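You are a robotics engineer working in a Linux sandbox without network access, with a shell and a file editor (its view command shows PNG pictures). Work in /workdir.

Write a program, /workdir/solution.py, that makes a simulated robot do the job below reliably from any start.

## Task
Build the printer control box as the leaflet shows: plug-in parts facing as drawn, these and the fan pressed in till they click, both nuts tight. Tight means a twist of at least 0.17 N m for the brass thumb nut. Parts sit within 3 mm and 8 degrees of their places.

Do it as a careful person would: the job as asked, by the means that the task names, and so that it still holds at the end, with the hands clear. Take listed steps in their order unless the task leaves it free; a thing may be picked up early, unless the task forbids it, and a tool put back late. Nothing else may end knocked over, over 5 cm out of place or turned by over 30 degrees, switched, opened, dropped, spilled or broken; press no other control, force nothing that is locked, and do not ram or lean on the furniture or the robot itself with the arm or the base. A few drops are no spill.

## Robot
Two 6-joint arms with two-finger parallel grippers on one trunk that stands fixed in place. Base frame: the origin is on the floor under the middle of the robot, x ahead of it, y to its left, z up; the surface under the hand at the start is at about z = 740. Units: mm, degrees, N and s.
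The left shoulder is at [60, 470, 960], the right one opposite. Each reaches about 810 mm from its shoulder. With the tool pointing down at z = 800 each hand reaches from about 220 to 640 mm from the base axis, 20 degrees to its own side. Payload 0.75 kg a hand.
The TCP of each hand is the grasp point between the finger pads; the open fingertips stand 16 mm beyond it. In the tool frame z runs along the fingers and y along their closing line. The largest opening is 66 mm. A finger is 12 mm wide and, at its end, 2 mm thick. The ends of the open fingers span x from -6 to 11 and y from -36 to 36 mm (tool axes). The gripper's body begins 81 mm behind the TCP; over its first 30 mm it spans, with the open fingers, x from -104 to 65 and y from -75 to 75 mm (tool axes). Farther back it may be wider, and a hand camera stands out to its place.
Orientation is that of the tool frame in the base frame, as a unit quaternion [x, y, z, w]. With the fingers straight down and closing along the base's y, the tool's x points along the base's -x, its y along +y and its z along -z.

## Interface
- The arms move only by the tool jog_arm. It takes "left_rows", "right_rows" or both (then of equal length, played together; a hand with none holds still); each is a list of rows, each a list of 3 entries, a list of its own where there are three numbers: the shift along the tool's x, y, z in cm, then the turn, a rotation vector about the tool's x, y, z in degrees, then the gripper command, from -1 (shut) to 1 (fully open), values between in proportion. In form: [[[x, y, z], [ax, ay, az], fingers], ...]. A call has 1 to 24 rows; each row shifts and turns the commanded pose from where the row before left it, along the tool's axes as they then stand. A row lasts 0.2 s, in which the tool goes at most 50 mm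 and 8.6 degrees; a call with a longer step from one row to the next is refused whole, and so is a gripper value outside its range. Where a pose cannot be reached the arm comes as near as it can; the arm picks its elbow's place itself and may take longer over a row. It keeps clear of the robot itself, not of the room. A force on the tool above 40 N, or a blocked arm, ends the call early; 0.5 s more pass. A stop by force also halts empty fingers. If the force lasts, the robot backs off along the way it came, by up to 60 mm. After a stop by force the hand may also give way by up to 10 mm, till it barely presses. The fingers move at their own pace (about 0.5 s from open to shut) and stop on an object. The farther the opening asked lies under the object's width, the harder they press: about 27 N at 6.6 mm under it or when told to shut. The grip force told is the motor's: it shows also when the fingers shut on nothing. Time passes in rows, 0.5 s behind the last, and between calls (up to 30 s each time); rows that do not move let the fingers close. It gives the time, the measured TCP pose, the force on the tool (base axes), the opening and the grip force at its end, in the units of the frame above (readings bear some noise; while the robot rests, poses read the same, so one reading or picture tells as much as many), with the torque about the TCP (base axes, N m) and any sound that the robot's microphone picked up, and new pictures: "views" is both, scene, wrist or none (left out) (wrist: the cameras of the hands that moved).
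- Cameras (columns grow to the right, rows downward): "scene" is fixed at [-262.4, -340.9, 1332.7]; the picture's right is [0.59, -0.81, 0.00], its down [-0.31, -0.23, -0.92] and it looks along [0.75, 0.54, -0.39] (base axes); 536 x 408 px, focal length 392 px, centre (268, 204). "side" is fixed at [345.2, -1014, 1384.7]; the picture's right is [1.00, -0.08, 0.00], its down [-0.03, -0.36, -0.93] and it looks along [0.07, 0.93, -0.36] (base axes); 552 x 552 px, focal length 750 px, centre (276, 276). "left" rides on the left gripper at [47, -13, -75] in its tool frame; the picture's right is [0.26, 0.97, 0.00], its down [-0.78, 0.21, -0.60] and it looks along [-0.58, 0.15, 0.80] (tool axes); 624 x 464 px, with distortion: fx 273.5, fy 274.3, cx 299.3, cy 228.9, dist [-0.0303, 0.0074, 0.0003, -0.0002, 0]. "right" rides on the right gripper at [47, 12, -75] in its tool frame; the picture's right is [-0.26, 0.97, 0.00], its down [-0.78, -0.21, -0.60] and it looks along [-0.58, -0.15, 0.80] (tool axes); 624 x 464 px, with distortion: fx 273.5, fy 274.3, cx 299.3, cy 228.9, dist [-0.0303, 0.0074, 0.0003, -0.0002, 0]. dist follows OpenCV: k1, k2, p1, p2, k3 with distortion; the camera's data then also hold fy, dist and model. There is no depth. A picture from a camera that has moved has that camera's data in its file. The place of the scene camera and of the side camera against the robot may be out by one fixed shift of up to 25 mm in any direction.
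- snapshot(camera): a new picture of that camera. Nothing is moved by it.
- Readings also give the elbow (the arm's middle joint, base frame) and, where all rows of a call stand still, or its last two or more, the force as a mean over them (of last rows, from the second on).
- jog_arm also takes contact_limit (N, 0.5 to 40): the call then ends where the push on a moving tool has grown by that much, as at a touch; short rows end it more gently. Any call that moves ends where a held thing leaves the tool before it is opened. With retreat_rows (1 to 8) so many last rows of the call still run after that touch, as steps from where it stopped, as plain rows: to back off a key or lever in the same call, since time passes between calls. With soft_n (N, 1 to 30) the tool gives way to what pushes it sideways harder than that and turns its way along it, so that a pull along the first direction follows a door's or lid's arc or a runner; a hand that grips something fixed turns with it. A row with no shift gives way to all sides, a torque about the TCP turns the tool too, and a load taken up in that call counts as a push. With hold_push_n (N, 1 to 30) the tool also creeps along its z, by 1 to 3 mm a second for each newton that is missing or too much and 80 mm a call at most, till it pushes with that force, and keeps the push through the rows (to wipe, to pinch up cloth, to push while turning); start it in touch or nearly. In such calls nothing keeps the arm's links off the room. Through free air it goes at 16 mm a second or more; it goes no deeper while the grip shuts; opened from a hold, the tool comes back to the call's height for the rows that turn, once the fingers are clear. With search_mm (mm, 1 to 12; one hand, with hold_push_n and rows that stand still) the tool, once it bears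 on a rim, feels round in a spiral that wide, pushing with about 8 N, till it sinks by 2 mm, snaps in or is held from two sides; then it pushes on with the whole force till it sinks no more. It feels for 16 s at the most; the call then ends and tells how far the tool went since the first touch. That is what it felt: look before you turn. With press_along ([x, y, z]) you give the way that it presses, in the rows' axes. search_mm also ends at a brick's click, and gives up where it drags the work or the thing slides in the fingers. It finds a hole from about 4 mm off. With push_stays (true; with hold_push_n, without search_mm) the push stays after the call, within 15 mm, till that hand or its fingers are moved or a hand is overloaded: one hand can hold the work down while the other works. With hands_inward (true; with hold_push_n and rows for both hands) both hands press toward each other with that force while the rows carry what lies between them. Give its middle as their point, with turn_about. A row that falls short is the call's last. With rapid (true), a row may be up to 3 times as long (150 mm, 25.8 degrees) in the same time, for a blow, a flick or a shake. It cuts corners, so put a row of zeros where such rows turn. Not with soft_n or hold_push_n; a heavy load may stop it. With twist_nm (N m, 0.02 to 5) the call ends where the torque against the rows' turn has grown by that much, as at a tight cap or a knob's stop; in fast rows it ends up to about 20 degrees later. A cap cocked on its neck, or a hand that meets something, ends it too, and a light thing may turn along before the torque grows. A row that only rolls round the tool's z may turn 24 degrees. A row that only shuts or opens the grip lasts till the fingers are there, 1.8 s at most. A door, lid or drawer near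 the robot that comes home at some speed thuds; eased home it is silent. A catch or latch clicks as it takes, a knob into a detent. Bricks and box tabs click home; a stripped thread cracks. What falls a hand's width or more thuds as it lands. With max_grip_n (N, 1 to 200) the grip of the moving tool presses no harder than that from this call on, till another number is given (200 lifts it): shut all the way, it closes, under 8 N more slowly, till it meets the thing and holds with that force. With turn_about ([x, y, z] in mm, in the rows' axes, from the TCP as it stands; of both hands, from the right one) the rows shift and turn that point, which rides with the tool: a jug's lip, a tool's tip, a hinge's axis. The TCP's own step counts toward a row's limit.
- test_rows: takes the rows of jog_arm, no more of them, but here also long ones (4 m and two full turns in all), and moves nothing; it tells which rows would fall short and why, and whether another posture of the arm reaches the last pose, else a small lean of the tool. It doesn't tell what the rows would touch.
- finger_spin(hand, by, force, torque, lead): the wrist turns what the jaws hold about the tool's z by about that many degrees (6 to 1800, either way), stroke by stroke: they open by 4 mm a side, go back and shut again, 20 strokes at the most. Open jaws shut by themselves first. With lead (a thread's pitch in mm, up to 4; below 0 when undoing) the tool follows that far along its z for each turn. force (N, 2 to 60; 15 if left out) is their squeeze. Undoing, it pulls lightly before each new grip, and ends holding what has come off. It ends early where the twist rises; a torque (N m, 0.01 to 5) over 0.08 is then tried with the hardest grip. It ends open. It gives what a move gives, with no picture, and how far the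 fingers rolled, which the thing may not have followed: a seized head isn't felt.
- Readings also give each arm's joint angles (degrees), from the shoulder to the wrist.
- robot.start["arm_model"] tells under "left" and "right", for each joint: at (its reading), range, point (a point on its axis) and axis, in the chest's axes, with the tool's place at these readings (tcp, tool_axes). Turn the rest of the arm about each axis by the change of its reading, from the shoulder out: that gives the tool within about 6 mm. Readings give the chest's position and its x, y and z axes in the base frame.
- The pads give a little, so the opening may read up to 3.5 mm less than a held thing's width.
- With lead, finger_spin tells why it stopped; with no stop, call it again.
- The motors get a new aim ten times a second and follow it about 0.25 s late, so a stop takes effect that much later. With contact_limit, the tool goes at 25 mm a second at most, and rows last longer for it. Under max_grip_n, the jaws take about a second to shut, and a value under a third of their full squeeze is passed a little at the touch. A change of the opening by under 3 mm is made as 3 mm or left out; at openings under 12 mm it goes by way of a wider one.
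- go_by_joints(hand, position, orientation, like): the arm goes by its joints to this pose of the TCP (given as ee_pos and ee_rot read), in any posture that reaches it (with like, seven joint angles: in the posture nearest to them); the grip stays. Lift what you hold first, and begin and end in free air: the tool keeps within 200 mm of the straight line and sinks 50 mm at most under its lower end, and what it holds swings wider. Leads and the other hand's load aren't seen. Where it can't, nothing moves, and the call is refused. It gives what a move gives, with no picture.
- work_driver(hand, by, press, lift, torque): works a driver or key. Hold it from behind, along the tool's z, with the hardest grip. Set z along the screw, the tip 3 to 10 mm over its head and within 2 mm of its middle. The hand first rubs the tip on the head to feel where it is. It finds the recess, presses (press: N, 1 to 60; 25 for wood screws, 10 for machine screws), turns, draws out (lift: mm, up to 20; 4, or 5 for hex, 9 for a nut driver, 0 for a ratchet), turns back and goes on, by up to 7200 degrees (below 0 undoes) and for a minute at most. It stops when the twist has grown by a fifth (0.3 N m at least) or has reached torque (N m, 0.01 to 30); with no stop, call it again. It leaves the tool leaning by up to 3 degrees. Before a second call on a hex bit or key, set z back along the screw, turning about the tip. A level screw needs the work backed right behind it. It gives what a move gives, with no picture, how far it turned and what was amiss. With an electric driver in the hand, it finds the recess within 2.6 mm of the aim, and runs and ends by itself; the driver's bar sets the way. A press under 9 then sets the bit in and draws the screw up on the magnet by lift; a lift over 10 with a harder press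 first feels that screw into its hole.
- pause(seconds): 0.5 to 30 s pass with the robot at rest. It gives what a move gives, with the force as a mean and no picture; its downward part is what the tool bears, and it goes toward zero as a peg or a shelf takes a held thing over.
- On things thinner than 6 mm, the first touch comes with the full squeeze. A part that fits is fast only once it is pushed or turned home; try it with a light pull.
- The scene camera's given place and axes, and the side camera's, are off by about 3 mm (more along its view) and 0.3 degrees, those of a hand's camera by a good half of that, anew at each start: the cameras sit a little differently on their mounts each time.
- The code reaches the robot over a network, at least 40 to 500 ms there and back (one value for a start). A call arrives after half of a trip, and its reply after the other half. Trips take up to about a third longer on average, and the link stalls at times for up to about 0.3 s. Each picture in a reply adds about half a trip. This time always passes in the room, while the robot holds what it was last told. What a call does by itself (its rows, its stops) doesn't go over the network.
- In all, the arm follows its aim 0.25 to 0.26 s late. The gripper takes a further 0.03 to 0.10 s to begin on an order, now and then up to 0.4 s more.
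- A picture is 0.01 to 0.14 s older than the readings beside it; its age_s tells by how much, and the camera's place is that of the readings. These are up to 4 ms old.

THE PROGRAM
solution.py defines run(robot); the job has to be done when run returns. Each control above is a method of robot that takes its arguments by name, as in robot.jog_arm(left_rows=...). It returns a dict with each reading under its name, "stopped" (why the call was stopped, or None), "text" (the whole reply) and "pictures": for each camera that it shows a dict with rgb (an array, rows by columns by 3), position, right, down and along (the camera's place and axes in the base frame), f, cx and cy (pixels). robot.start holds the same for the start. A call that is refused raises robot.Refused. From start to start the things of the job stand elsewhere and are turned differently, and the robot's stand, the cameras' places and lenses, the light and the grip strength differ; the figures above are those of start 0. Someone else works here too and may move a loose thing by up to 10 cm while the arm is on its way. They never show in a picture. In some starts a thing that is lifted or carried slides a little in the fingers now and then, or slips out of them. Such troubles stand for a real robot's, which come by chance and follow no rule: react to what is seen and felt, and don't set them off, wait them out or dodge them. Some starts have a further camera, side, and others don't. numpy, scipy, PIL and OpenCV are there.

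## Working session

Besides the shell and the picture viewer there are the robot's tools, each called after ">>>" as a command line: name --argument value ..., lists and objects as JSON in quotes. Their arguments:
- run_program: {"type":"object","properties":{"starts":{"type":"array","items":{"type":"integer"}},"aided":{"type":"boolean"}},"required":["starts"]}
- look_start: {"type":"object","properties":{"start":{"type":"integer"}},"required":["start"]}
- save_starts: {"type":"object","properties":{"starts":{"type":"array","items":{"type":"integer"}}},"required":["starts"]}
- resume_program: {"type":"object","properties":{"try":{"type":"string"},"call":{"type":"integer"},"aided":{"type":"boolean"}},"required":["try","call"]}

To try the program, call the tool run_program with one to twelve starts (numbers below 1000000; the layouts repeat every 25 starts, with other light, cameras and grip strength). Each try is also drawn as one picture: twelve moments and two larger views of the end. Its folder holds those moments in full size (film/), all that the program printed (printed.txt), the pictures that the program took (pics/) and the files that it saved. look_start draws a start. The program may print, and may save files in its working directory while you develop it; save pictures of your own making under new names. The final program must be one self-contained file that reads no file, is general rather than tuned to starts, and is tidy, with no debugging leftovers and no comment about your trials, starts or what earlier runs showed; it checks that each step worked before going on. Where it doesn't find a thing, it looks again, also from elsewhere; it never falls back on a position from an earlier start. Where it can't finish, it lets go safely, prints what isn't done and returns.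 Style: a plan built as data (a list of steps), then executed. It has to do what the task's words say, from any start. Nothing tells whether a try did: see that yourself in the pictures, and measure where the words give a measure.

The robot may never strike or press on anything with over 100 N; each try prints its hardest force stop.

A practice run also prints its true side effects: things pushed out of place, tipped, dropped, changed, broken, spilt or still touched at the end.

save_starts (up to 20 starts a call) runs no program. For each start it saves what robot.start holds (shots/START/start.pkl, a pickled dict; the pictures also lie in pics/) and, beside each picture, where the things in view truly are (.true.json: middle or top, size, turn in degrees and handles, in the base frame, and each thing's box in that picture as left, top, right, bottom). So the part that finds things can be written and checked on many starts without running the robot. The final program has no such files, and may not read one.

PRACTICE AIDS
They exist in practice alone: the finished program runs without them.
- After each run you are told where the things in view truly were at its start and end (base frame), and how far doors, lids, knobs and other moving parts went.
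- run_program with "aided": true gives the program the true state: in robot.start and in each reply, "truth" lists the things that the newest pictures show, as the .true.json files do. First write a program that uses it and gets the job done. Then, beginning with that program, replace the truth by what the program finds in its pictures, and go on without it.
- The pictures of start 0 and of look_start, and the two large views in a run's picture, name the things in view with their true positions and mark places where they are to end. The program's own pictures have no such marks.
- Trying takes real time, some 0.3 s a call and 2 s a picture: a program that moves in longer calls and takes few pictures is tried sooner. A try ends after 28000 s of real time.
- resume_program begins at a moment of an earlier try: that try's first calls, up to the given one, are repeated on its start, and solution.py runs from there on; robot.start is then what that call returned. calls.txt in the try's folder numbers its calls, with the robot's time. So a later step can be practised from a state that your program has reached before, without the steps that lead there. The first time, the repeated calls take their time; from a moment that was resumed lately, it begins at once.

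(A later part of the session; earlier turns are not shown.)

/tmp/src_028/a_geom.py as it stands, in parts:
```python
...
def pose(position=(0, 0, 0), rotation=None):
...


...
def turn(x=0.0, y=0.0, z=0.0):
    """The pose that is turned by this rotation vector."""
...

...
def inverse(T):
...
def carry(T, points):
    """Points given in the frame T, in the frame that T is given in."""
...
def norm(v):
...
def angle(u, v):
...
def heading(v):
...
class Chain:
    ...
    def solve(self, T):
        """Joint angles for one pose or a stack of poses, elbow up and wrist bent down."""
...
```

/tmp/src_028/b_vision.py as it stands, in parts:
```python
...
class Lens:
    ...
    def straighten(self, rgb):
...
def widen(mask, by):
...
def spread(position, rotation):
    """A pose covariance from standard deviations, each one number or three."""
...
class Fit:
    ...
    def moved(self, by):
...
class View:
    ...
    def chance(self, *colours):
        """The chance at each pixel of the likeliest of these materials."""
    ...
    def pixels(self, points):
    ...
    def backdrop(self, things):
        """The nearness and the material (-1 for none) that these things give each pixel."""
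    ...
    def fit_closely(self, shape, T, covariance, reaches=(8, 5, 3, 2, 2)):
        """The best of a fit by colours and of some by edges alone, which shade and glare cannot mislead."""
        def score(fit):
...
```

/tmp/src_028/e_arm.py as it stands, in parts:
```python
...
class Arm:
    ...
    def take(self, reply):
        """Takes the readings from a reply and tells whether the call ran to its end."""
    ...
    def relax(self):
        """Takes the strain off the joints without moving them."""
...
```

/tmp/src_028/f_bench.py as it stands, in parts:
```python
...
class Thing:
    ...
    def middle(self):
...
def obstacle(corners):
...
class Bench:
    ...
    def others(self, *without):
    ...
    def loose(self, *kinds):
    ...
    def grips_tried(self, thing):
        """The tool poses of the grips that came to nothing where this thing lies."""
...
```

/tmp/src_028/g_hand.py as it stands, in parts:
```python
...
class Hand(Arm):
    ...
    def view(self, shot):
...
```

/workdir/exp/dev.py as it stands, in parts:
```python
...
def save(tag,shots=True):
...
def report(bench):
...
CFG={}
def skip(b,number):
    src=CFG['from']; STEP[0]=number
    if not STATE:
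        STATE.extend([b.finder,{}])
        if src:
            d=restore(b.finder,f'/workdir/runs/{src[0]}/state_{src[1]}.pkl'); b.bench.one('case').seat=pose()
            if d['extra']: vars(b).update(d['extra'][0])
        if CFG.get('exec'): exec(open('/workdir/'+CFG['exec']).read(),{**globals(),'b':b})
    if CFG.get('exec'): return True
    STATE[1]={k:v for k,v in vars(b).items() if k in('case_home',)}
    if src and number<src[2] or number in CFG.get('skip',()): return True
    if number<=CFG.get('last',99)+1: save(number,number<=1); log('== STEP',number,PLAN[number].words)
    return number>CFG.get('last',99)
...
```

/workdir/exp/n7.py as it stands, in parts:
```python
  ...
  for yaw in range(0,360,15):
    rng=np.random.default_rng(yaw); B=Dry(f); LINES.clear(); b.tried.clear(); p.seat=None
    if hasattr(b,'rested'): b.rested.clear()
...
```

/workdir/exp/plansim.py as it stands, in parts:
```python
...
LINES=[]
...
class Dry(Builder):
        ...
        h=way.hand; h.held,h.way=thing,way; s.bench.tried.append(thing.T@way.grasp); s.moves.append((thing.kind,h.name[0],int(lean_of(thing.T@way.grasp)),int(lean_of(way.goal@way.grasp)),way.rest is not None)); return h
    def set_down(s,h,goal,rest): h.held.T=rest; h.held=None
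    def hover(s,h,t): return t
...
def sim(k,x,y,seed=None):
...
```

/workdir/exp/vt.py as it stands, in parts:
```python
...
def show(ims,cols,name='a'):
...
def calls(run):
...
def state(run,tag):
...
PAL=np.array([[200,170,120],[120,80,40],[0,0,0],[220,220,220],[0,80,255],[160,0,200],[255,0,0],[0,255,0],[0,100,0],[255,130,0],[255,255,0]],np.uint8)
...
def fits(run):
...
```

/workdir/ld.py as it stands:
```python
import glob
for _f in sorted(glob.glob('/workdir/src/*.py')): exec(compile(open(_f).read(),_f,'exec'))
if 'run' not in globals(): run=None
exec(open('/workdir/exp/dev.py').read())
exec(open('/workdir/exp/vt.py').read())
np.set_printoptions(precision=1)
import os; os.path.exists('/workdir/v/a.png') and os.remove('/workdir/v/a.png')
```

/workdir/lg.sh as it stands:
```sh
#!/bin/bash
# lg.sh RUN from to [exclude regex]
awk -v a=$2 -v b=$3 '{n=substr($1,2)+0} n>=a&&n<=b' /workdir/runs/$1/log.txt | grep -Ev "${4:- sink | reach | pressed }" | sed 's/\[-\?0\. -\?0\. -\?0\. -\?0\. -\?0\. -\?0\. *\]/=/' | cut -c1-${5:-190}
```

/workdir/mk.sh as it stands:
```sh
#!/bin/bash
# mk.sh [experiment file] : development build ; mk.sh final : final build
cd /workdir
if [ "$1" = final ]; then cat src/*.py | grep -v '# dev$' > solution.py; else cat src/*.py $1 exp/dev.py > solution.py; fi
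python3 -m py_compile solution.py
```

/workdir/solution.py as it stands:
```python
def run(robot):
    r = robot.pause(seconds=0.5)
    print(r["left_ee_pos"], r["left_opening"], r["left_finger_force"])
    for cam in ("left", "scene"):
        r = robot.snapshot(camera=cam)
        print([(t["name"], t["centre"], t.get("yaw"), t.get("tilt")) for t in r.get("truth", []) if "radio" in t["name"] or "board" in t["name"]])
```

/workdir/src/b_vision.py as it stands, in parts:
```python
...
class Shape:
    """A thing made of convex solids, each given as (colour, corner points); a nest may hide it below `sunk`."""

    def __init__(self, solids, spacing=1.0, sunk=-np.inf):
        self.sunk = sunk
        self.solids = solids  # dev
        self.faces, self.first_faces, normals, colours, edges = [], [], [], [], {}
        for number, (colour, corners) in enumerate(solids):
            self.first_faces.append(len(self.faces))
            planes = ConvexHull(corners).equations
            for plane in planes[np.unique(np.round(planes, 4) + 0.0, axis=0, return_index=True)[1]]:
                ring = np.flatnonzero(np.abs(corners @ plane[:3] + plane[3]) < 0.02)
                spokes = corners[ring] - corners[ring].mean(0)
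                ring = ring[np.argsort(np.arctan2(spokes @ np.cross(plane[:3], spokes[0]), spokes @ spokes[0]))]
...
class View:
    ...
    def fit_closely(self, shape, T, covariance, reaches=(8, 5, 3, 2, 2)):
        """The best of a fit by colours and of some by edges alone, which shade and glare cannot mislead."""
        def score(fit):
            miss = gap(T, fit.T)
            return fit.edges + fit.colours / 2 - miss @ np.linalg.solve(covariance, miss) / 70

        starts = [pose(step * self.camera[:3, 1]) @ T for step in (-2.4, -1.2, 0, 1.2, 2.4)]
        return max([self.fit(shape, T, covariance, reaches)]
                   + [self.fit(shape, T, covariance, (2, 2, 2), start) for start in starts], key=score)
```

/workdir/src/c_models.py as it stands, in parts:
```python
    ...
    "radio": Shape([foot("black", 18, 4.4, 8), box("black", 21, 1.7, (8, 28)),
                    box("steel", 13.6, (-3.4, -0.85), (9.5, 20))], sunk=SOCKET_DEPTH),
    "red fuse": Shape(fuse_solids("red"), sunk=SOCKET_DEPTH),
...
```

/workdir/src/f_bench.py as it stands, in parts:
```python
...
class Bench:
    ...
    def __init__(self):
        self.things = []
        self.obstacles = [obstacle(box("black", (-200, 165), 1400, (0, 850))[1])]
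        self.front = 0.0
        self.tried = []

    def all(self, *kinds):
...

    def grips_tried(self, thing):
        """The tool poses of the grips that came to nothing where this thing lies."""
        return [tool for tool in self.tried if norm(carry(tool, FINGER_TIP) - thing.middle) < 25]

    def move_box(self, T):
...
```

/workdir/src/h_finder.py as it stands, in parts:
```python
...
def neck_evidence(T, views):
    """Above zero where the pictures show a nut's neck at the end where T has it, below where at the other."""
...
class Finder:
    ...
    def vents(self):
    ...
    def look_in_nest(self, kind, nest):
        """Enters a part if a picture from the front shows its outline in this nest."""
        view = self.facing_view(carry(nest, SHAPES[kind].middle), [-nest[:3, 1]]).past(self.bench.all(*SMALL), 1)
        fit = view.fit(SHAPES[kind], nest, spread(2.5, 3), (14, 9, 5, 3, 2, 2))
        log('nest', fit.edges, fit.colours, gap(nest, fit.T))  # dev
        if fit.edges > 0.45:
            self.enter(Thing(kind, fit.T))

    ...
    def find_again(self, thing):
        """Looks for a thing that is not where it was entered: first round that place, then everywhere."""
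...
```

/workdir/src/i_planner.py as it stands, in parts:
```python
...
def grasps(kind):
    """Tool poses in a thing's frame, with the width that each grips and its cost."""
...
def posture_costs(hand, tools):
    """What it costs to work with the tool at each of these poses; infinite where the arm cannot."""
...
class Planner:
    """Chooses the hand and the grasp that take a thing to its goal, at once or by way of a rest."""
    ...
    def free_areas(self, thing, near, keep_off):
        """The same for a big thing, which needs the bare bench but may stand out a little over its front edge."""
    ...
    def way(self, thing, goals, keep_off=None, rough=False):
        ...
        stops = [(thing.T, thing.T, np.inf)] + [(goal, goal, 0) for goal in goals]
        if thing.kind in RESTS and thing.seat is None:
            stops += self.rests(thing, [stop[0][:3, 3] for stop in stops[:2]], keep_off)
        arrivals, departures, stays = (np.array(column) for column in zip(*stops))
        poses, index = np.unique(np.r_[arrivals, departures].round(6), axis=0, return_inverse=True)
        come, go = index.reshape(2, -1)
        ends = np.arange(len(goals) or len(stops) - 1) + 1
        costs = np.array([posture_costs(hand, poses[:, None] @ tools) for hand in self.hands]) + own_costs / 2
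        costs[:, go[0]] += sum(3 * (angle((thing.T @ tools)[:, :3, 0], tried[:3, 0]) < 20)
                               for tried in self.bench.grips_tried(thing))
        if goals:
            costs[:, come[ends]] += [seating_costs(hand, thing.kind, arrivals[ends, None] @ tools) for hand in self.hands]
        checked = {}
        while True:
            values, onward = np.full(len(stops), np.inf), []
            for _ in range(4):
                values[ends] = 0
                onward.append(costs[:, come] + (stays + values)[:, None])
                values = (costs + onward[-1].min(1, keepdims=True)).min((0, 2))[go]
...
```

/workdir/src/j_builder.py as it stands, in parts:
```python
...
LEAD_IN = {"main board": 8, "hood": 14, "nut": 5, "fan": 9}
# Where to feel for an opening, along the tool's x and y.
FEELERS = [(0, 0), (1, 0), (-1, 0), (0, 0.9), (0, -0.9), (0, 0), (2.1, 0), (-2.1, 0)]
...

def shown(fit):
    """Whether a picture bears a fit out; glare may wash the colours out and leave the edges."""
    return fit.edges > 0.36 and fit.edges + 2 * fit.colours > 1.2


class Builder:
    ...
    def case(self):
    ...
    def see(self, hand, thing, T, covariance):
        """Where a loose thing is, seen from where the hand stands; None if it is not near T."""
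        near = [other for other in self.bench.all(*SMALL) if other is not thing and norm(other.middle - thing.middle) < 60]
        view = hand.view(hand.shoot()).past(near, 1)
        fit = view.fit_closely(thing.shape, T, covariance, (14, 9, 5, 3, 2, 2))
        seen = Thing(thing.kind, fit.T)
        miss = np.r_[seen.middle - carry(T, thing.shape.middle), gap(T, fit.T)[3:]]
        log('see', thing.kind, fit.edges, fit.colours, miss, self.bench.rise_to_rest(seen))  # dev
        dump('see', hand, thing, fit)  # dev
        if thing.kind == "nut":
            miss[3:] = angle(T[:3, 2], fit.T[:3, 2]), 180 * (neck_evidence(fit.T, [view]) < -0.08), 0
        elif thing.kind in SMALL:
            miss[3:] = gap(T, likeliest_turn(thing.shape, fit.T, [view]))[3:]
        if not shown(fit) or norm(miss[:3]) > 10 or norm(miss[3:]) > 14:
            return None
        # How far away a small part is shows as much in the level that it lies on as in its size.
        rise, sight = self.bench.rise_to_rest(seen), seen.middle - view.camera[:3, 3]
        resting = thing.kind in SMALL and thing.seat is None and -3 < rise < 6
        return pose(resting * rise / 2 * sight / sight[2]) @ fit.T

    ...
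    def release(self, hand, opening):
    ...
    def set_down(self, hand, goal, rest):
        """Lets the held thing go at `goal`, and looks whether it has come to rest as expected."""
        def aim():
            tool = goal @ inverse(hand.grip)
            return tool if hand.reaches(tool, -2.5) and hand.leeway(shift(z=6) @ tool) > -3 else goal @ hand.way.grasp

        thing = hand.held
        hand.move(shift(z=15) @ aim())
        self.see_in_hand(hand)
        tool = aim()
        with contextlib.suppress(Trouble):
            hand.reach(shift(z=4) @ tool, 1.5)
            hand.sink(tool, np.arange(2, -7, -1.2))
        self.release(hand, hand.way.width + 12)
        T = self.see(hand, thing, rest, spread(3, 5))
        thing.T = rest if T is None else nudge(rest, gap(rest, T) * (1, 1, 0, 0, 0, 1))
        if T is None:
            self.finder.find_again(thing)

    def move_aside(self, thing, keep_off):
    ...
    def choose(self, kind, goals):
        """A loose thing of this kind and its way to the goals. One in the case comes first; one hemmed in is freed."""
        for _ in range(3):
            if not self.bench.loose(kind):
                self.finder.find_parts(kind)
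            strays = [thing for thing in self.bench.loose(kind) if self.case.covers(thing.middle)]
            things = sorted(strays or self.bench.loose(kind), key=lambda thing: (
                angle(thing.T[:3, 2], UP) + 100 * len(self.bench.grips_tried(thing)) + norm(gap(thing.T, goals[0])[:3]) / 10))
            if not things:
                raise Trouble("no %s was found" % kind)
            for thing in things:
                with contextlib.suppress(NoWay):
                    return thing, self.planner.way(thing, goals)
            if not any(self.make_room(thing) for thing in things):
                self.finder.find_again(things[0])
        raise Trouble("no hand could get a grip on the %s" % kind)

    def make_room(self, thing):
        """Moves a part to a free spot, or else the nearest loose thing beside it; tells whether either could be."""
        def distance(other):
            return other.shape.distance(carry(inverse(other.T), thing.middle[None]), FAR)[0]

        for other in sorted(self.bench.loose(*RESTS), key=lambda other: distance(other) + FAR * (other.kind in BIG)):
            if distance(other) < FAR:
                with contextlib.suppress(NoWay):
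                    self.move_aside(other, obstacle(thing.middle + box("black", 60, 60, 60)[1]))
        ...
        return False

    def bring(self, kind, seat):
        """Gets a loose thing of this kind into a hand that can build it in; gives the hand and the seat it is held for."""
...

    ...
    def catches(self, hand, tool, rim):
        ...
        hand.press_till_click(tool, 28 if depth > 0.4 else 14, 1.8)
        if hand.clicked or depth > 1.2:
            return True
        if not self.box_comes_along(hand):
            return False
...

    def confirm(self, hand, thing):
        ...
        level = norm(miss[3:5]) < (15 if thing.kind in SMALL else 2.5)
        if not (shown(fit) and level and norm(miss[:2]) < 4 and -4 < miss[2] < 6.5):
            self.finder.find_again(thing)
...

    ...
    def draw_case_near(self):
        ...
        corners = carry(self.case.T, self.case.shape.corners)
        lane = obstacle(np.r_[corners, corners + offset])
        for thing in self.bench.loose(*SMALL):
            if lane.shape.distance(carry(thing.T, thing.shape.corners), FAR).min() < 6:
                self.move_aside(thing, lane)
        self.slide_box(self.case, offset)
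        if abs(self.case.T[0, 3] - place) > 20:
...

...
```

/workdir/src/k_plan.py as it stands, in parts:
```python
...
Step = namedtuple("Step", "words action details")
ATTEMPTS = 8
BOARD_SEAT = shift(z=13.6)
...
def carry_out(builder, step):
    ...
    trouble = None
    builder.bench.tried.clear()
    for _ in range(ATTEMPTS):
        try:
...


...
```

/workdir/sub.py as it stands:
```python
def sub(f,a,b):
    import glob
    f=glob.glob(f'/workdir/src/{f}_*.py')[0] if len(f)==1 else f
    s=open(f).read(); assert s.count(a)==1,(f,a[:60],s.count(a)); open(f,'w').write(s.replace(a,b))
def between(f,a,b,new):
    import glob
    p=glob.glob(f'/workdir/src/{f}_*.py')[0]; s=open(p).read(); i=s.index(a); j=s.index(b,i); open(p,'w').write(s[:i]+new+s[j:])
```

```bash
cd /workdir && export OMP_NUM_THREADS=1 && cat > /tmp/ed.py <<'E'
exec(open('/workdir/sub.py').read())
# planner memory
sub('f','''        self.tried = []
''','''        self.tried, self.rested = [], []  # in this step: the tool poses of failed grips, and the poses set down in
''')
sub('f','''    def grips_tried(self, thing):
        """The tool poses of the grips that came to nothing where this thing lies."""
        return [tool for tool in self.tried if norm(carry(tool, FINGER_TIP) - thing.middle) < 25]
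''','''    def tries_at(self, points):
        """For each of the grips that came to nothing: whether it was at these points."""
        return [norm(carry(tool, FINGER_TIP) - points) < 25 for tool in self.tried]
''')
sub('i','''        costs[:, go[0]] += sum(3 * (angle((thing.T @ tools)[:, :3, 0], tried[:3, 0]) < 20)
                               for tried in self.bench.grips_tried(thing))
''','''        # What was done before is made dearer, so that the same thing does not go wrong again and again.
        for tool, there in zip(self.bench.tried, self.bench.tries_at(poses[:, :3] @ np.r_[thing.shape.middle, 1])):
            costs[:, there] += 3 * (angle((poses[there, None] @ tools)[..., :3, 0], tool[:3, 0]) < 20)
        for T in self.bench.rested:
            stays += 1.5 * ((norm(departures[:, :3, 3] - T[:3, 3]) < 20) & (np.sum(departures[:, :3, :3] * T[:3, :3], (1, 2)) > 2.9))
''')
sub('j','''100 * len(self.bench.grips_tried(thing))''','''100 * sum(self.bench.tries_at(thing.middle))''')
sub('j','''        self.release(hand, hand.way.width + 12)
        T = self.see(''','''        self.release(hand, hand.way.width + 12)
        self.bench.rested.append(rest)
        T = self.see(''')
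sub('k','''    builder.bench.tried.clear()
''','''    builder.bench.tried, builder.bench.rested = [], []
''')
sub('k','ATTEMPTS = 8','ATTEMPTS = 12')
# leaning radio
sub('b','''    """A thing made of convex solids, each given as (colour, corner points); a nest may hide it below `sunk`."""

    def __init__(self, solids, spacing=1.0, sunk=-np.inf):
        self.sunk = sunk
''','''    """A thing made of convex solids, each given as (colour, corner points).

    A nest may hide it below `sunk`. A thin plate looks much the same at these `leans` about its x.
    """

    def __init__(self, solids, spacing=1.0, sunk=-np.inf, leans=()):
        self.sunk, self.leans = sunk, leans
''')
sub('b','''        def score(fit):
            miss = gap(T, fit.T)
            return fit.edges + fit.colours / 2 - miss @ np.linalg.solve(covariance, miss) / 70

        starts = [pose(step * self.camera[:3, 1]) @ T for step in (-2.4, -1.2, 0, 1.2, 2.4)]
        return max([self.fit(shape, T, covariance, reaches)]
                   + [self.fit(shape, T, covariance, (2, 2, 2), start) for start in starts], key=score)''',
'''        fits, scores = [], []
        for lean in (0, *shape.leans):
            guess = T @ pose(shape.middle) @ turn(x=lean) @ pose(-shape.middle)
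            starts = [pose(step * self.camera[:3, 1]) @ guess for step in (-2.4, -1.2, 0, 1.2, 2.4) if not lean]
            for passes, start in [(reaches, None)] + [((2, 2, 2), start) for start in starts]:
                fits.append(self.fit(shape, guess, covariance, passes, start))
                miss = gap(guess, fits[-1].T)
                doubt = miss @ np.linalg.solve(covariance, miss) / 70 + 0.1 * bool(lean)
                scores.append(fits[-1].edges + fits[-1].colours / 2 - doubt)
        return fits[np.argmax(scores)]''')
sub('c','''(9.5, 20))], sunk=SOCKET_DEPTH),''','''(9.5, 20))], sunk=SOCKET_DEPTH, leans=(-32, -18, 18, 32)),''')
sub('h','''        fit = view.fit(SHAPES[kind], nest, spread(2.5, 3), (14, 9, 5, 3, 2, 2))''','''        fit = view.fit_closely(SHAPES[kind], nest, spread(4, 3), (14, 9, 5, 3, 2, 2))''')
# see
sub('j','''def shown(fit):
    """Whether a picture bears a fit out; glare may wash the colours out and leave the edges."""
    return fit.edges > 0.36 and''','''def shown(thing, fit):
    """Whether a picture bears a fit out; glare may wash the colours out and leave the edges."""
    return fit.edges > (0.48 if thing.kind in BIG else 0.36) and''')
sub('j','if not shown(fit) or','if not shown(thing, fit) or')
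sub('j','(shown(fit) and level','(shown(thing, fit) and level')
sub('j','''        """Where a loose thing is, seen from where the hand stands; None if it is not near T."""''','''        """Where a loose thing is, seen from where the hand stands; None if it is not near T.

        One picture may cast doubt on which way round a part lies, but not again once several have settled that.
        """
        unsettled = sum(self.bench.tries_at(thing.middle)) < 2''')
sub('j','''180 * (neck_evidence(fit.T, [view]) < -0.08), 0
        elif thing.kind in SMALL:''','''180 * (unsettled and neck_evidence(fit.T, [view]) < -0.08), 0
        elif thing.kind in SMALL and unsettled:''')
sub('j','''        if hand.clicked or depth > 1.2:
            return True
''','''        if hand.clicked or 1.2 < depth < FREE_WAY.get(hand.held.kind, 4.4):
            return True
''')
sub('j','''# Where to feel for''','''# How deep a push fit may go without force, if that is farther than usual; what goes deeper has missed.
FREE_WAY = {"driver": 9, "fan": 12}
# Where to feel for''')
E
python3 /tmp/ed.py && grep -n "grips_tried" src/* exp/dev.py; sed -i 's/b.tried.clear()/b.tried,b.rested=[],[]/; s/def set_down(s,h,goal,rest): h.held.T=rest;/def set_down(s,h,goal,rest): s.bench.rested.append(rest); h.held.T=rest;/' exp/plansim.py; python3 exp/n7.py; grep -v FAIL /tmp/ps1.txt | grep -v "(610" | awk '{print $1,$2,$3,$6}' | tr '\n' ';'
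```

```text
2 ok; 3 ok; 2 ok; 3 ok; 3 ok; 3 ok; 3 ok; 3 ok; 3 ok; 3 ok; 2 ok; 3 ok; 2 ok; 3 ok; 3 ok; 3 ok; 2 ok; 3 ok; 2 ok; 3 ok; 2 ok; 3 ok; 3 ok; 3 ok; 10 (455, 55) 24;0 (455, 55) 28;2 (455, 55) 25;4 (455, 55) 26;3 (455, 55) 28;11 (455, 55) 25;5 (455, 55) 26;6 (455, 55) 27;7 (455, 55) 23;8 (455, 55) 27;9 (455, 55) 27;1 (455, 55) 23;12 (455, 55) 24;13 (455, 55) 25;14 (455, 55) 24;15 (455, 55) 26;19 (455, 55) 26;20 (455, 55) 26;21 (455, 55) 29;10 (455, 160) 27;0 (455, 160) 29;2 (455, 160) 27;4 (455, 160) 28;3 (455, 160) 26;11 (455, 160) 24;5 (455, 160) 26;6 (455, 160) 28;7 (455, 160) 25;8 (455, 160) 25;9 (455, 160) 26;1 (455, 160) 24;12 (455, 160) 27;13 (455, 160) 25;14 (455, 160) 24;15 (455, 160) 30;19 (455, 160) 27;20 (455, 160) 27;21 (455, 160) 29;10 (560, 55) 27;0 (560, 55) 31;2 (560, 55) 26;4 (560, 55) 25;3 (560, 55) 28;11 (560, 55) 24;5 (560, 55) 26;6 (560, 55) 26;7 (560, 55) 24;8 (560, 55) 26;9 (560, 55) 26;1 (560, 55) 24;12 (560, 55) 28;13 (560, 55) 25;14 (560, 55) 25;15 (560, 55) 27;19 (560, 55) 25;20 (560, 55) 26;21 (560, 55) 29;
```

```bash
cd /workdir && export OMP_NUM_THREADS=1 && cat > exp/n10.py <<'E'
exec(open('/workdir/exp/plansim.py').read().split("if __name__")[0])
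B=sim(5,610,160)
print('\n'.join(l[:250] for l in LINES if 'hood' in l))
for t in B.bench.things:
    if t.seat is None or t.kind=='case': print(t.kind,t.middle,int(heading(t.T[:3,0])))
print(B.bench.front)
E
python3 exp/n10.py
```

```text
5 (610, 160) None moves 30 [('hood', 'r', 34, 34, True), ('hood', 'r', 0, 0, True), ('hood', 'r', 0, 0, True)] steep 7 ['FAIL s12 no hand could get a grip on the hood [([604, -320, 761], 0)]'] 14 s
way hood 0 11.740253898251918 [('right', 46, 34, 34, [588, -284, 740], 0)] 2
way hood 0 9.903430601219094 [('right', 46, 0, 0, [428, -284, 740], 0)] 2
way hood 0 9.952168386776432 [('right', 46, 0, 0, [604, -320, 740], 0)] 2
way hood 0 0.8395063801823152 [('left', 46, 19, 19, [610, 160, 756], 0)] 2
case [610. 160. 769.] -90
module board [581.  415.7 748. ] -90
hood board [579.1 -94.9 747. ] -90
382.45477139714603
```

```bash
cd /workdir && export OMP_NUM_THREADS=1 && cat > exp/n10.py <<'E'
exec(open('/workdir/exp/plansim.py').read().split("if __name__")[0])
PLAN0=PLAN; PLAN=PLAN[:12]
B=sim(5,610,160); P=B.planner; h=B.bench.one('hood'); G=B.case.T@HOOD_SEAT
for t in B.bench.things:
    if t.seat is None or t.kind=='case': print(t.kind,t.middle,int(heading(t.T[:3,0])))
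A=P.free_areas(h,[h.T[:3,3],G[:3,3]],None); tools,w,c=grasps('hood')
for T in A:
    n=[np.isfinite(posture_costs(hand,T@tools)).sum() for hand in B.hands]
    if T[1,3]>-200: print(T[:2,3],int(heading(T[:3,0])),n,end='; ')
E
python3 exp/n10.py
```

```text
5 (610, 160) None moves 22 [] steep 7 [] 11 s
hood [615.4 -95.5 768.7] -90
case [450.5 160.  769. ] -90
module board [581.  415.7 748. ] -90
hood board [579.1 -94.9 747. ] -90
fan [473.1 -55.4 756.8] 171
nut [ 471.9 -136.   750.8] 53
nut [ 513.2 -198.8  755.1] 29
[608.  96.] 0 [np.int64(10), np.int64(0)]; [608. 224.] 0 [np.int64(38), np.int64(0)]; [620. 116.] 14 [np.int64(13), np.int64(0)]; [620. 204.] 14 [np.int64(33), np.int64(0)]; [624. 136.] 29 [np.int64(12), np.int64(0)]; [624. 184.] 29 [np.int64(27), np.int64(0)]; [620. 144.] 45 [np.int64(10), np.int64(0)]; [620. 176.] 45 [np.int64(12), np.int64(0)]; [612. 148.] 59 [np.int64(5), np.int64(0)]; [612. 172.] 59 [np.int64(5), np.int64(0)]; [592. 144.] 75 [np.int64(13), np.int64(0)]; [592. 176.] 75 [np.int64(13), np.int64(0)]; [572. 132.] 90 [np.int64(36), np.int64(0)]; [572. 188.] 90 [np.int64(47), np.int64(0)]; [592. 144.] 105 [np.int64(34), np.int64(0)]; [592. 176.] 105 [np.int64(38), np.int64(0)]; [612. 148.] 119 [np.int64(17), np.int64(0)]; [612. 172.] 119 [np.int64(30), np.int64(0)]; [620. 144.] 135 [np.int64(11), np.int64(0)]; [620. 176.] 135 [np.int64(14), np.int64(0)]; [624. 136.] 150 [np.int64(4), np.int64(0)]; [624. 184.] 150 [np.int64(5), np.int64(0)]; [620. 116.] 165 [np.int64(12), np.int64(0)]; [620. 204.] 165 [np.int64(10), np.int64(0)]; [624. 112.] 165 [np.int64(14), np.int64(0)]; 
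```

```bash
cd /workdir && export OMP_NUM_THREADS=1 && cat > /tmp/ed.py <<'E'
exec(open('/workdir/sub.py').read())
between('j','''    def make_room(self''','''    def bring(self''','''    def make_room(self, thing, goals):
        """Clears the way for a thing that has none; tells whether anything could be moved.

        For a big thing the small parts go from where it lies and is to lie. A small part goes to a free spot
        itself, or else the nearest loose thing beside it does.
        """
        def distance(other):
            return other.shape.distance(carry(inverse(other.T), thing.middle[None]), FAR)[0]

        if thing.kind in BIG:
            bare = copy.copy(self.bench)
            bare.things = self.bench.others(*self.bench.loose(*SMALL))
            way = Planner(bare, self.hands).way(thing, goals)
            return any([self.clear_area(carry(T, 1.15 * thing.shape.corners)) for T in (way.goal, way.start)])
        for other in sorted(self.bench.loose(*RESTS), key=lambda other: distance(other) + FAR * (other.kind in BIG)):
            if distance(other) < FAR:
                with contextlib.suppress(NoWay):
                    self.move_aside(other, obstacle(thing.middle + box("black", 60, 60, 60)[1]))
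                    return True
        return False

    def clear_area(self, corners):
        """Moves the small parts aside that lie within these corners or close by, and gives them."""
        area = obstacle(corners)
        parts = [part for part in self.bench.loose(*SMALL) if area.shape.distance(carry(part.T, part.shape.corners), FAR).min() < 6]
        for part in parts:
            self.move_aside(part, area)
        return parts

''')
sub('j','''            if not any(self.make_room(thing) for thing in things):
                self.finder.find_again(things[0])''','''            with contextlib.suppress(NoWay):
                if any(self.make_room(thing, goals) for thing in things):
                    continue
            self.finder.find_again(things[0])''')
sub('j','''        lane = obstacle(np.r_[corners, corners + offset])
        for thing in self.bench.loose(*SMALL):
            if lane.shape.distance(carry(thing.T, thing.shape.corners), FAR).min() < 6:
                self.move_aside(thing, lane)
''','''        self.clear_area(np.r_[corners, corners + offset])
''')
sub('/workdir/exp/dev.py','''            if d['extra']: vars(b).update(d['extra'][0])
''','''            if d['extra']: vars(b).update(d['extra'][0])
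            if CFG.get('resync'):
                for h in b.hands: h.command,h.jaws=h.reading,h.opening; h.relax()
            if CFG.get('pre'): exec(CFG['pre'],{**globals(),'b':b})
''')
E
python3 /tmp/ed.py; (python3 exp/plansim.py '[(k,610,160,None) for k in (5,7,9)]' > /tmp/ps2.txt &); python3 exp/plansim.py '[(k,610,160,None) for k in (11,19,21)]'; cat /tmp/ps2.txt
cat > cfg.txt <<'E'
{'cap':450,'from':('028_start19',7,7),'last':7,'resync':1,'pre':"r=b.bench.one('radio'); r.T=b.case.T@PLAN[7].details[1]; b.finder.find_again(r); save('found'); report(b.bench)"}
E
./mk.sh
```

```text
11 (610, 160) None moves 24 [] steep 5 ['FAIL s12 no hand could get a grip on the hood [([642, -160, 768], 3)]'] 10 s
19 (610, 160) None moves 31 [('hood', 'r', 29, 30, True)] steep 4 [] 14 s
21 (610, 160) None moves 30 [] steep 7 ['FAIL s12 no hand could get a grip on the hood [([648, -17, 765], 3)]'] 16 s
5 (610, 160) None moves 27 [] steep 7 ['FAIL s12 no hand could get a grip on the hood [([615, -95, 768], 0)]'] 15 s
7 (610, 160) None moves 25 [] steep 6 ['FAIL s12 no hand could get a grip on the hood [([635, -88, 768], 0)]'] 10 s
```

>>> resume_program --try "027_start19" --call 610 --aided true

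```text
start 19: the program ran to its end; ended at 1593 s after 451 calls; force stops 0; side effects: none; picture: runs/032_start19/film.png
truly, at the start (base frame, mm): main board middle [533.0, 413.0, 767.0], turned -94.0 degrees; case hood middle [503.0, -128.0, 769.0], turned -89.0 degrees; motor driver middle [452.0, 412.0, 756.0], turned 101.0 degrees; motor driver middle [391.0, 444.0, 756.0], turned -91.0 degrees; motor driver middle [355.0, 388.0, 749.0], turned -179.0 degrees; motor driver middle [373.0, 259.0, 752.0], turned 140.0 degrees; red blade fuse middle [478.0, 243.0, 746.0], turned -97.0 degrees; blue blade fuse middle [368.0, 295.0, 743.0], turned 156.0 degrees; green terminal plug middle [411.0, -12.0, 754.0], turned -29.0 degrees; orange terminal plug middle [376.0, -33.0, 754.0], turned 165.0 degrees; radio module middle [422.0, 277.0, 762.0], turned -91.0 degrees; case fan middle [370.0, -107.0, 758.0], turned 9.0 degrees; brass thumb nut middle [402.0, -189.0, 755.0], turned -89.0 degrees; brass thumb nut middle [403.0, -235.0, 755.0], turned -89.0 degrees; module board middle [485.0, 378.0, 748.0], turned -91.0 degrees; hood board middle [467.0, -129.0, 747.0], turned -89.0 degrees
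truly, at the end (base frame, mm): main board middle [351.0, 111.0, 763.0], turned -90.0 degrees; case hood middle [503.0, -128.0, 769.0], turned -89.0 degrees; motor driver middle [383.0, 126.0, 765.0], turned -89.0 degrees; motor driver middle [383.0, 98.0, 765.0], turned -89.0 degrees; motor driver middle [384.0, 70.0, 765.0], turned -90.0 degrees; motor driver middle [383.0, 154.0, 765.0], turned -89.0 degrees; red blade fuse middle [480.0, 233.0, 746.0], turned -94.0 degrees; blue blade fuse middle [368.0, 295.0, 743.0], turned 156.0 degrees; green terminal plug middle [411.0, -12.0, 754.0], turned -29.0 degrees; radio module middle [353.0, 155.0, 765.0], turned -90.0 degrees; case fan middle [370.0, -107.0, 758.0], turned 9.0 degrees; brass thumb nut middle [402.0, -189.0, 755.0], turned -89.0 degrees; brass thumb nut middle [403.0, -235.0, 755.0], turned -89.0 degrees; module board middle [493.0, 371.0, 748.0], turned -91.0 degrees; control case middle [352.0, 111.0, 769.0], turned -90.0 degrees; hood board middle [467.0, -129.0, 747.0], turned -89.0 degrees
CRASH
```

```bash
cd /workdir; ./lg.sh 032_start19 0 160 'reach|sink|pressed|head pan' 200 | head -60; ls runs/032_start19
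```

```text
#13 nest 0.44 0.36 [-3.3 -1.4 -1.8 0.7 4.2 0.4]
#20 search radio [528. -24. 755.] [('radio', 0.14, 0.46, 190)]
#20 halo 0.11 1.81
#28 search radio [348. 112. 761.2] [('radio', 0.53, 0.74, 529)]
#28 halo 0.00 6.73
#35 search radio [464. -32. 755.] [('radio', 0.23, 0.58, 173)]
#35 halo 0.41 -16.21
#38 search radio [396. -76. 755.] [('radio', 0.34, 0.41, 54)]
#38 halo 0.03 3.96
#38 search radio [488. -32. 755.] [('radio', 0.16, 0.59, 247)]
#38 halo 0.13 0.63
#45 search radio [428. 304. 755.] [('radio', 0.34, 0.46, 59)]
#45 halo 0.04 3.94
#49 search radio [396. -40. 755.] [('radio', 0.43, 0.54, 176)]
#49 halo 0.00 3.99
#97 nest 0.32 0.77 [7.6 -1.8 -2.9 0.1 -30.8 2.2]
#103 search radio [348. 112. 761.2] [('radio', 0.54, 0.75, 648)]
#103 halo 0.00 6.02
#110 search radio [516. -148. 787.9] [('radio', 0.55, 0.7, 304)]
#110 halo 0.49 2.18
#116 search radio [396. -28. 755.] [('radio', 0.47, 0.56, 105)]
#116 halo 0.10 2.58
#122 search radio [472. -140. 787.9] [('radio', 0.49, 0.83, 413)]
#122 halo 0.32 5.10
#125 search radio [440. -192. 755.] [('radio', 0.25, 0.65, 240)]
#125 halo 0.59 9.10
#131 search radio [472. -116. 787.9] [('radio', 0.48, 0.78, 397)]
#131 halo 0.34 2.59
#138 search radio [428. 304. 755.] [('radio', 0.35, 0.47, 77)]
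#138 halo 0.01 3.97
#141 search radio [432. 336. 755.] [('radio', 0.36, 0.47, 80)]
#141 halo 0.01 3.97
calls.pkl
calls.txt
film
film.png
fits.pkl
log.txt
pics
printed.txt
solution.py
start.pkl
state_7.pkl
state_end.pkl
state_found.pkl
```

```bash
cd /workdir && export OMP_NUM_THREADS=1 && cat > exp/n11.py <<'E'
exec(open('/workdir/ld.py').read())
f=state('032_start19','found'); print(len(f.shots))
f0=state('032_start19','end')
C=calls('032_start19'); print([(i,c[0]) for i,c in enumerate(C[:14])])
E
python3 exp/n11.py; ls runs/032_start19/pics | head -12; cat pv.py; sed -n '/^def shots/,/^CH=/p;/^def crop/,/^def gmap/p' exp/vt.py
```

```text
21
[(0, 'start'), (1, 'pause'), (2, 'go_by_joints'), (3, 'go_by_joints'), (4, 'jog_arm'), (5, 'pause'), (6, 'snapshot'), (7, 'jog_arm'), (8, 'pause'), (9, 'snapshot'), (10, 'jog_arm'), (11, 'jog_arm'), (12, 'pause'), (13, 'snapshot')]
1003_right.json
1003_right.png
1006_right.json
1006_right.png
1009_right.json
1009_right.png
1012_right.json
1012_right.png
1015_right.json
1015_right.png
1018_right.json
1018_right.png
# pv.py cols scale run:n,n ... : raw pictures (scale<1: whole picture, else the middle)
exec(open('/workdir/ld.py').read())
s=float(sys.argv[2])
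show([pic(a.split(':')[0],int(n),np.s_[:,:] if s<1 else np.s_[20:300,130:480],s) for a in sys.argv[3:] for n in a.split(':')[1].split(',')],int(sys.argv[1]))
def shots(run,h):
    files=sorted(glob.glob(f'/workdir/runs/{run}/pics/*_{h}*.png')); k=0; last={}
    for n,(name,_,r,st) in enumerate(calls(run)):
        last={**last,**r}
        if h in r['pictures']:
            r['pictures'][h]['rgb']=cv2.imread(files[k])[:,:,::-1].copy() if n else pickle.load(open(f'/workdir/runs/{run}/start.pkl','rb'))['pictures'][h]['rgb']
            k+=1; yield n,last
CH={'left':Chain(np.array([60,470,960.]),-1),'right':Chain(np.array([60,-470,960.]),1)}
def crop(v,point,things=(),W=64,s=3,seg=False):
    im=np.clip(v.image,0,255).astype(np.uint8)
    if seg: im=PAL[CHANCES[v.codes][...,:11].argmax(-1)]
    im=cv2.resize(im,None,fx=s,fy=s,interpolation=cv2.INTER_CUBIC)
    for sh,T in things:
        for u in v.outline(sh,inverse(v.camera)@T)[1]:
            x,y=np.round((u+.5)*s-.5).astype(int); im[y,x]=(255,255,0)
    n=int(W*s); return cv2.getRectSubPix(im,(n,n),tuple(map(float,v.pixels(point)*s)))
def gmap(f,s=1.2):
```

```bash
cd /workdir && export OMP_NUM_THREADS=1 && grep -n "def pic" -A6 exp/vt.py; cat >> exp/vt.py <<'E'
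def shots_at(run,f,ns):
    C=calls(run); files=sorted(glob.glob(f'/workdir/runs/{run}/pics/*.png'),key=lambda p:int(p.split('/')[-1].split('_')[0]))
    snaps=[i for i,c in enumerate(C) if c[0]=='snapshot']; files=files[-len(snaps):]; L=[]
    for n in ns:
        h=[x for x in f.hands if x.name==C[n][1]['camera']][0]; h.take(C[n-1][2])
        L.append(Shot(h,h.camera.lens.straighten(cv2.imread(files[snaps.index(n)])[:,:,::-1].copy()),h.reading,h.opening))
    return L
E
cat > exp/n11.py <<'E'
exec(open('/workdir/ld.py').read())
f=state('032_start19','found'); ims=[]; P=np.array([353,155,765.])
for sh in shots_at('032_start19',f,[6,9,24,28]):
    v=sh.hand.view(sh); known=v.backdrop(f.bench.things+f.vents())[1]
    old=v.chance(COLOUR['black'])*~widen(known==COLOUR['black'],4)*np.where(widen(np.isin(known,[COLOUR[c] for c in("black", "circuit", "purple", "blue")]),4),.4,1)
    row=[]
    for im in (v.image,np.dstack([v.chance(COLOUR['black']),v.chance(COLOUR['circuit']),v.chance(COLOUR['grey'])])*255,PAL[np.maximum(known,0)%11],np.dstack([old]*3)*255):
        row.append(cv2.resize(cv2.getRectSubPix(np.clip(im,0,255).astype(np.uint8),(150,120),tuple(map(float,v.pixels(P)))),None,fx=2,fy=2))
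    ims+=row
show(ims,4)
E
python3 exp/n11.py
```

```text
201:def picmap(run):
202-    N=[i for i,c in enumerate(calls(run)) if c[0]=='snapshot']
203-    L=sorted(glob.glob(f'/workdir/runs/{run}/pics/*.png'),key=lambda p:int(os.path.basename(p).split('_')[0]))
204-    return dict(zip(N,L[-len(N):]))
205:def pic(run,n,win=np.s_[20:300,130:480],s=1):
206-    M=picmap(run); n=min(M,key=lambda k:abs(k-n))
207-    im=cv2.resize(np.ascontiguousarray(cv2.imread(M[n])[win][...,::-1]),None,fx=s,fy=s,interpolation=cv2.INTER_AREA if s<1 else cv2.INTER_CUBIC)
208-    return cv2.putText(im,run[4:]+f' {n}',(3,14),0,.5,(255,0,0),1)
```

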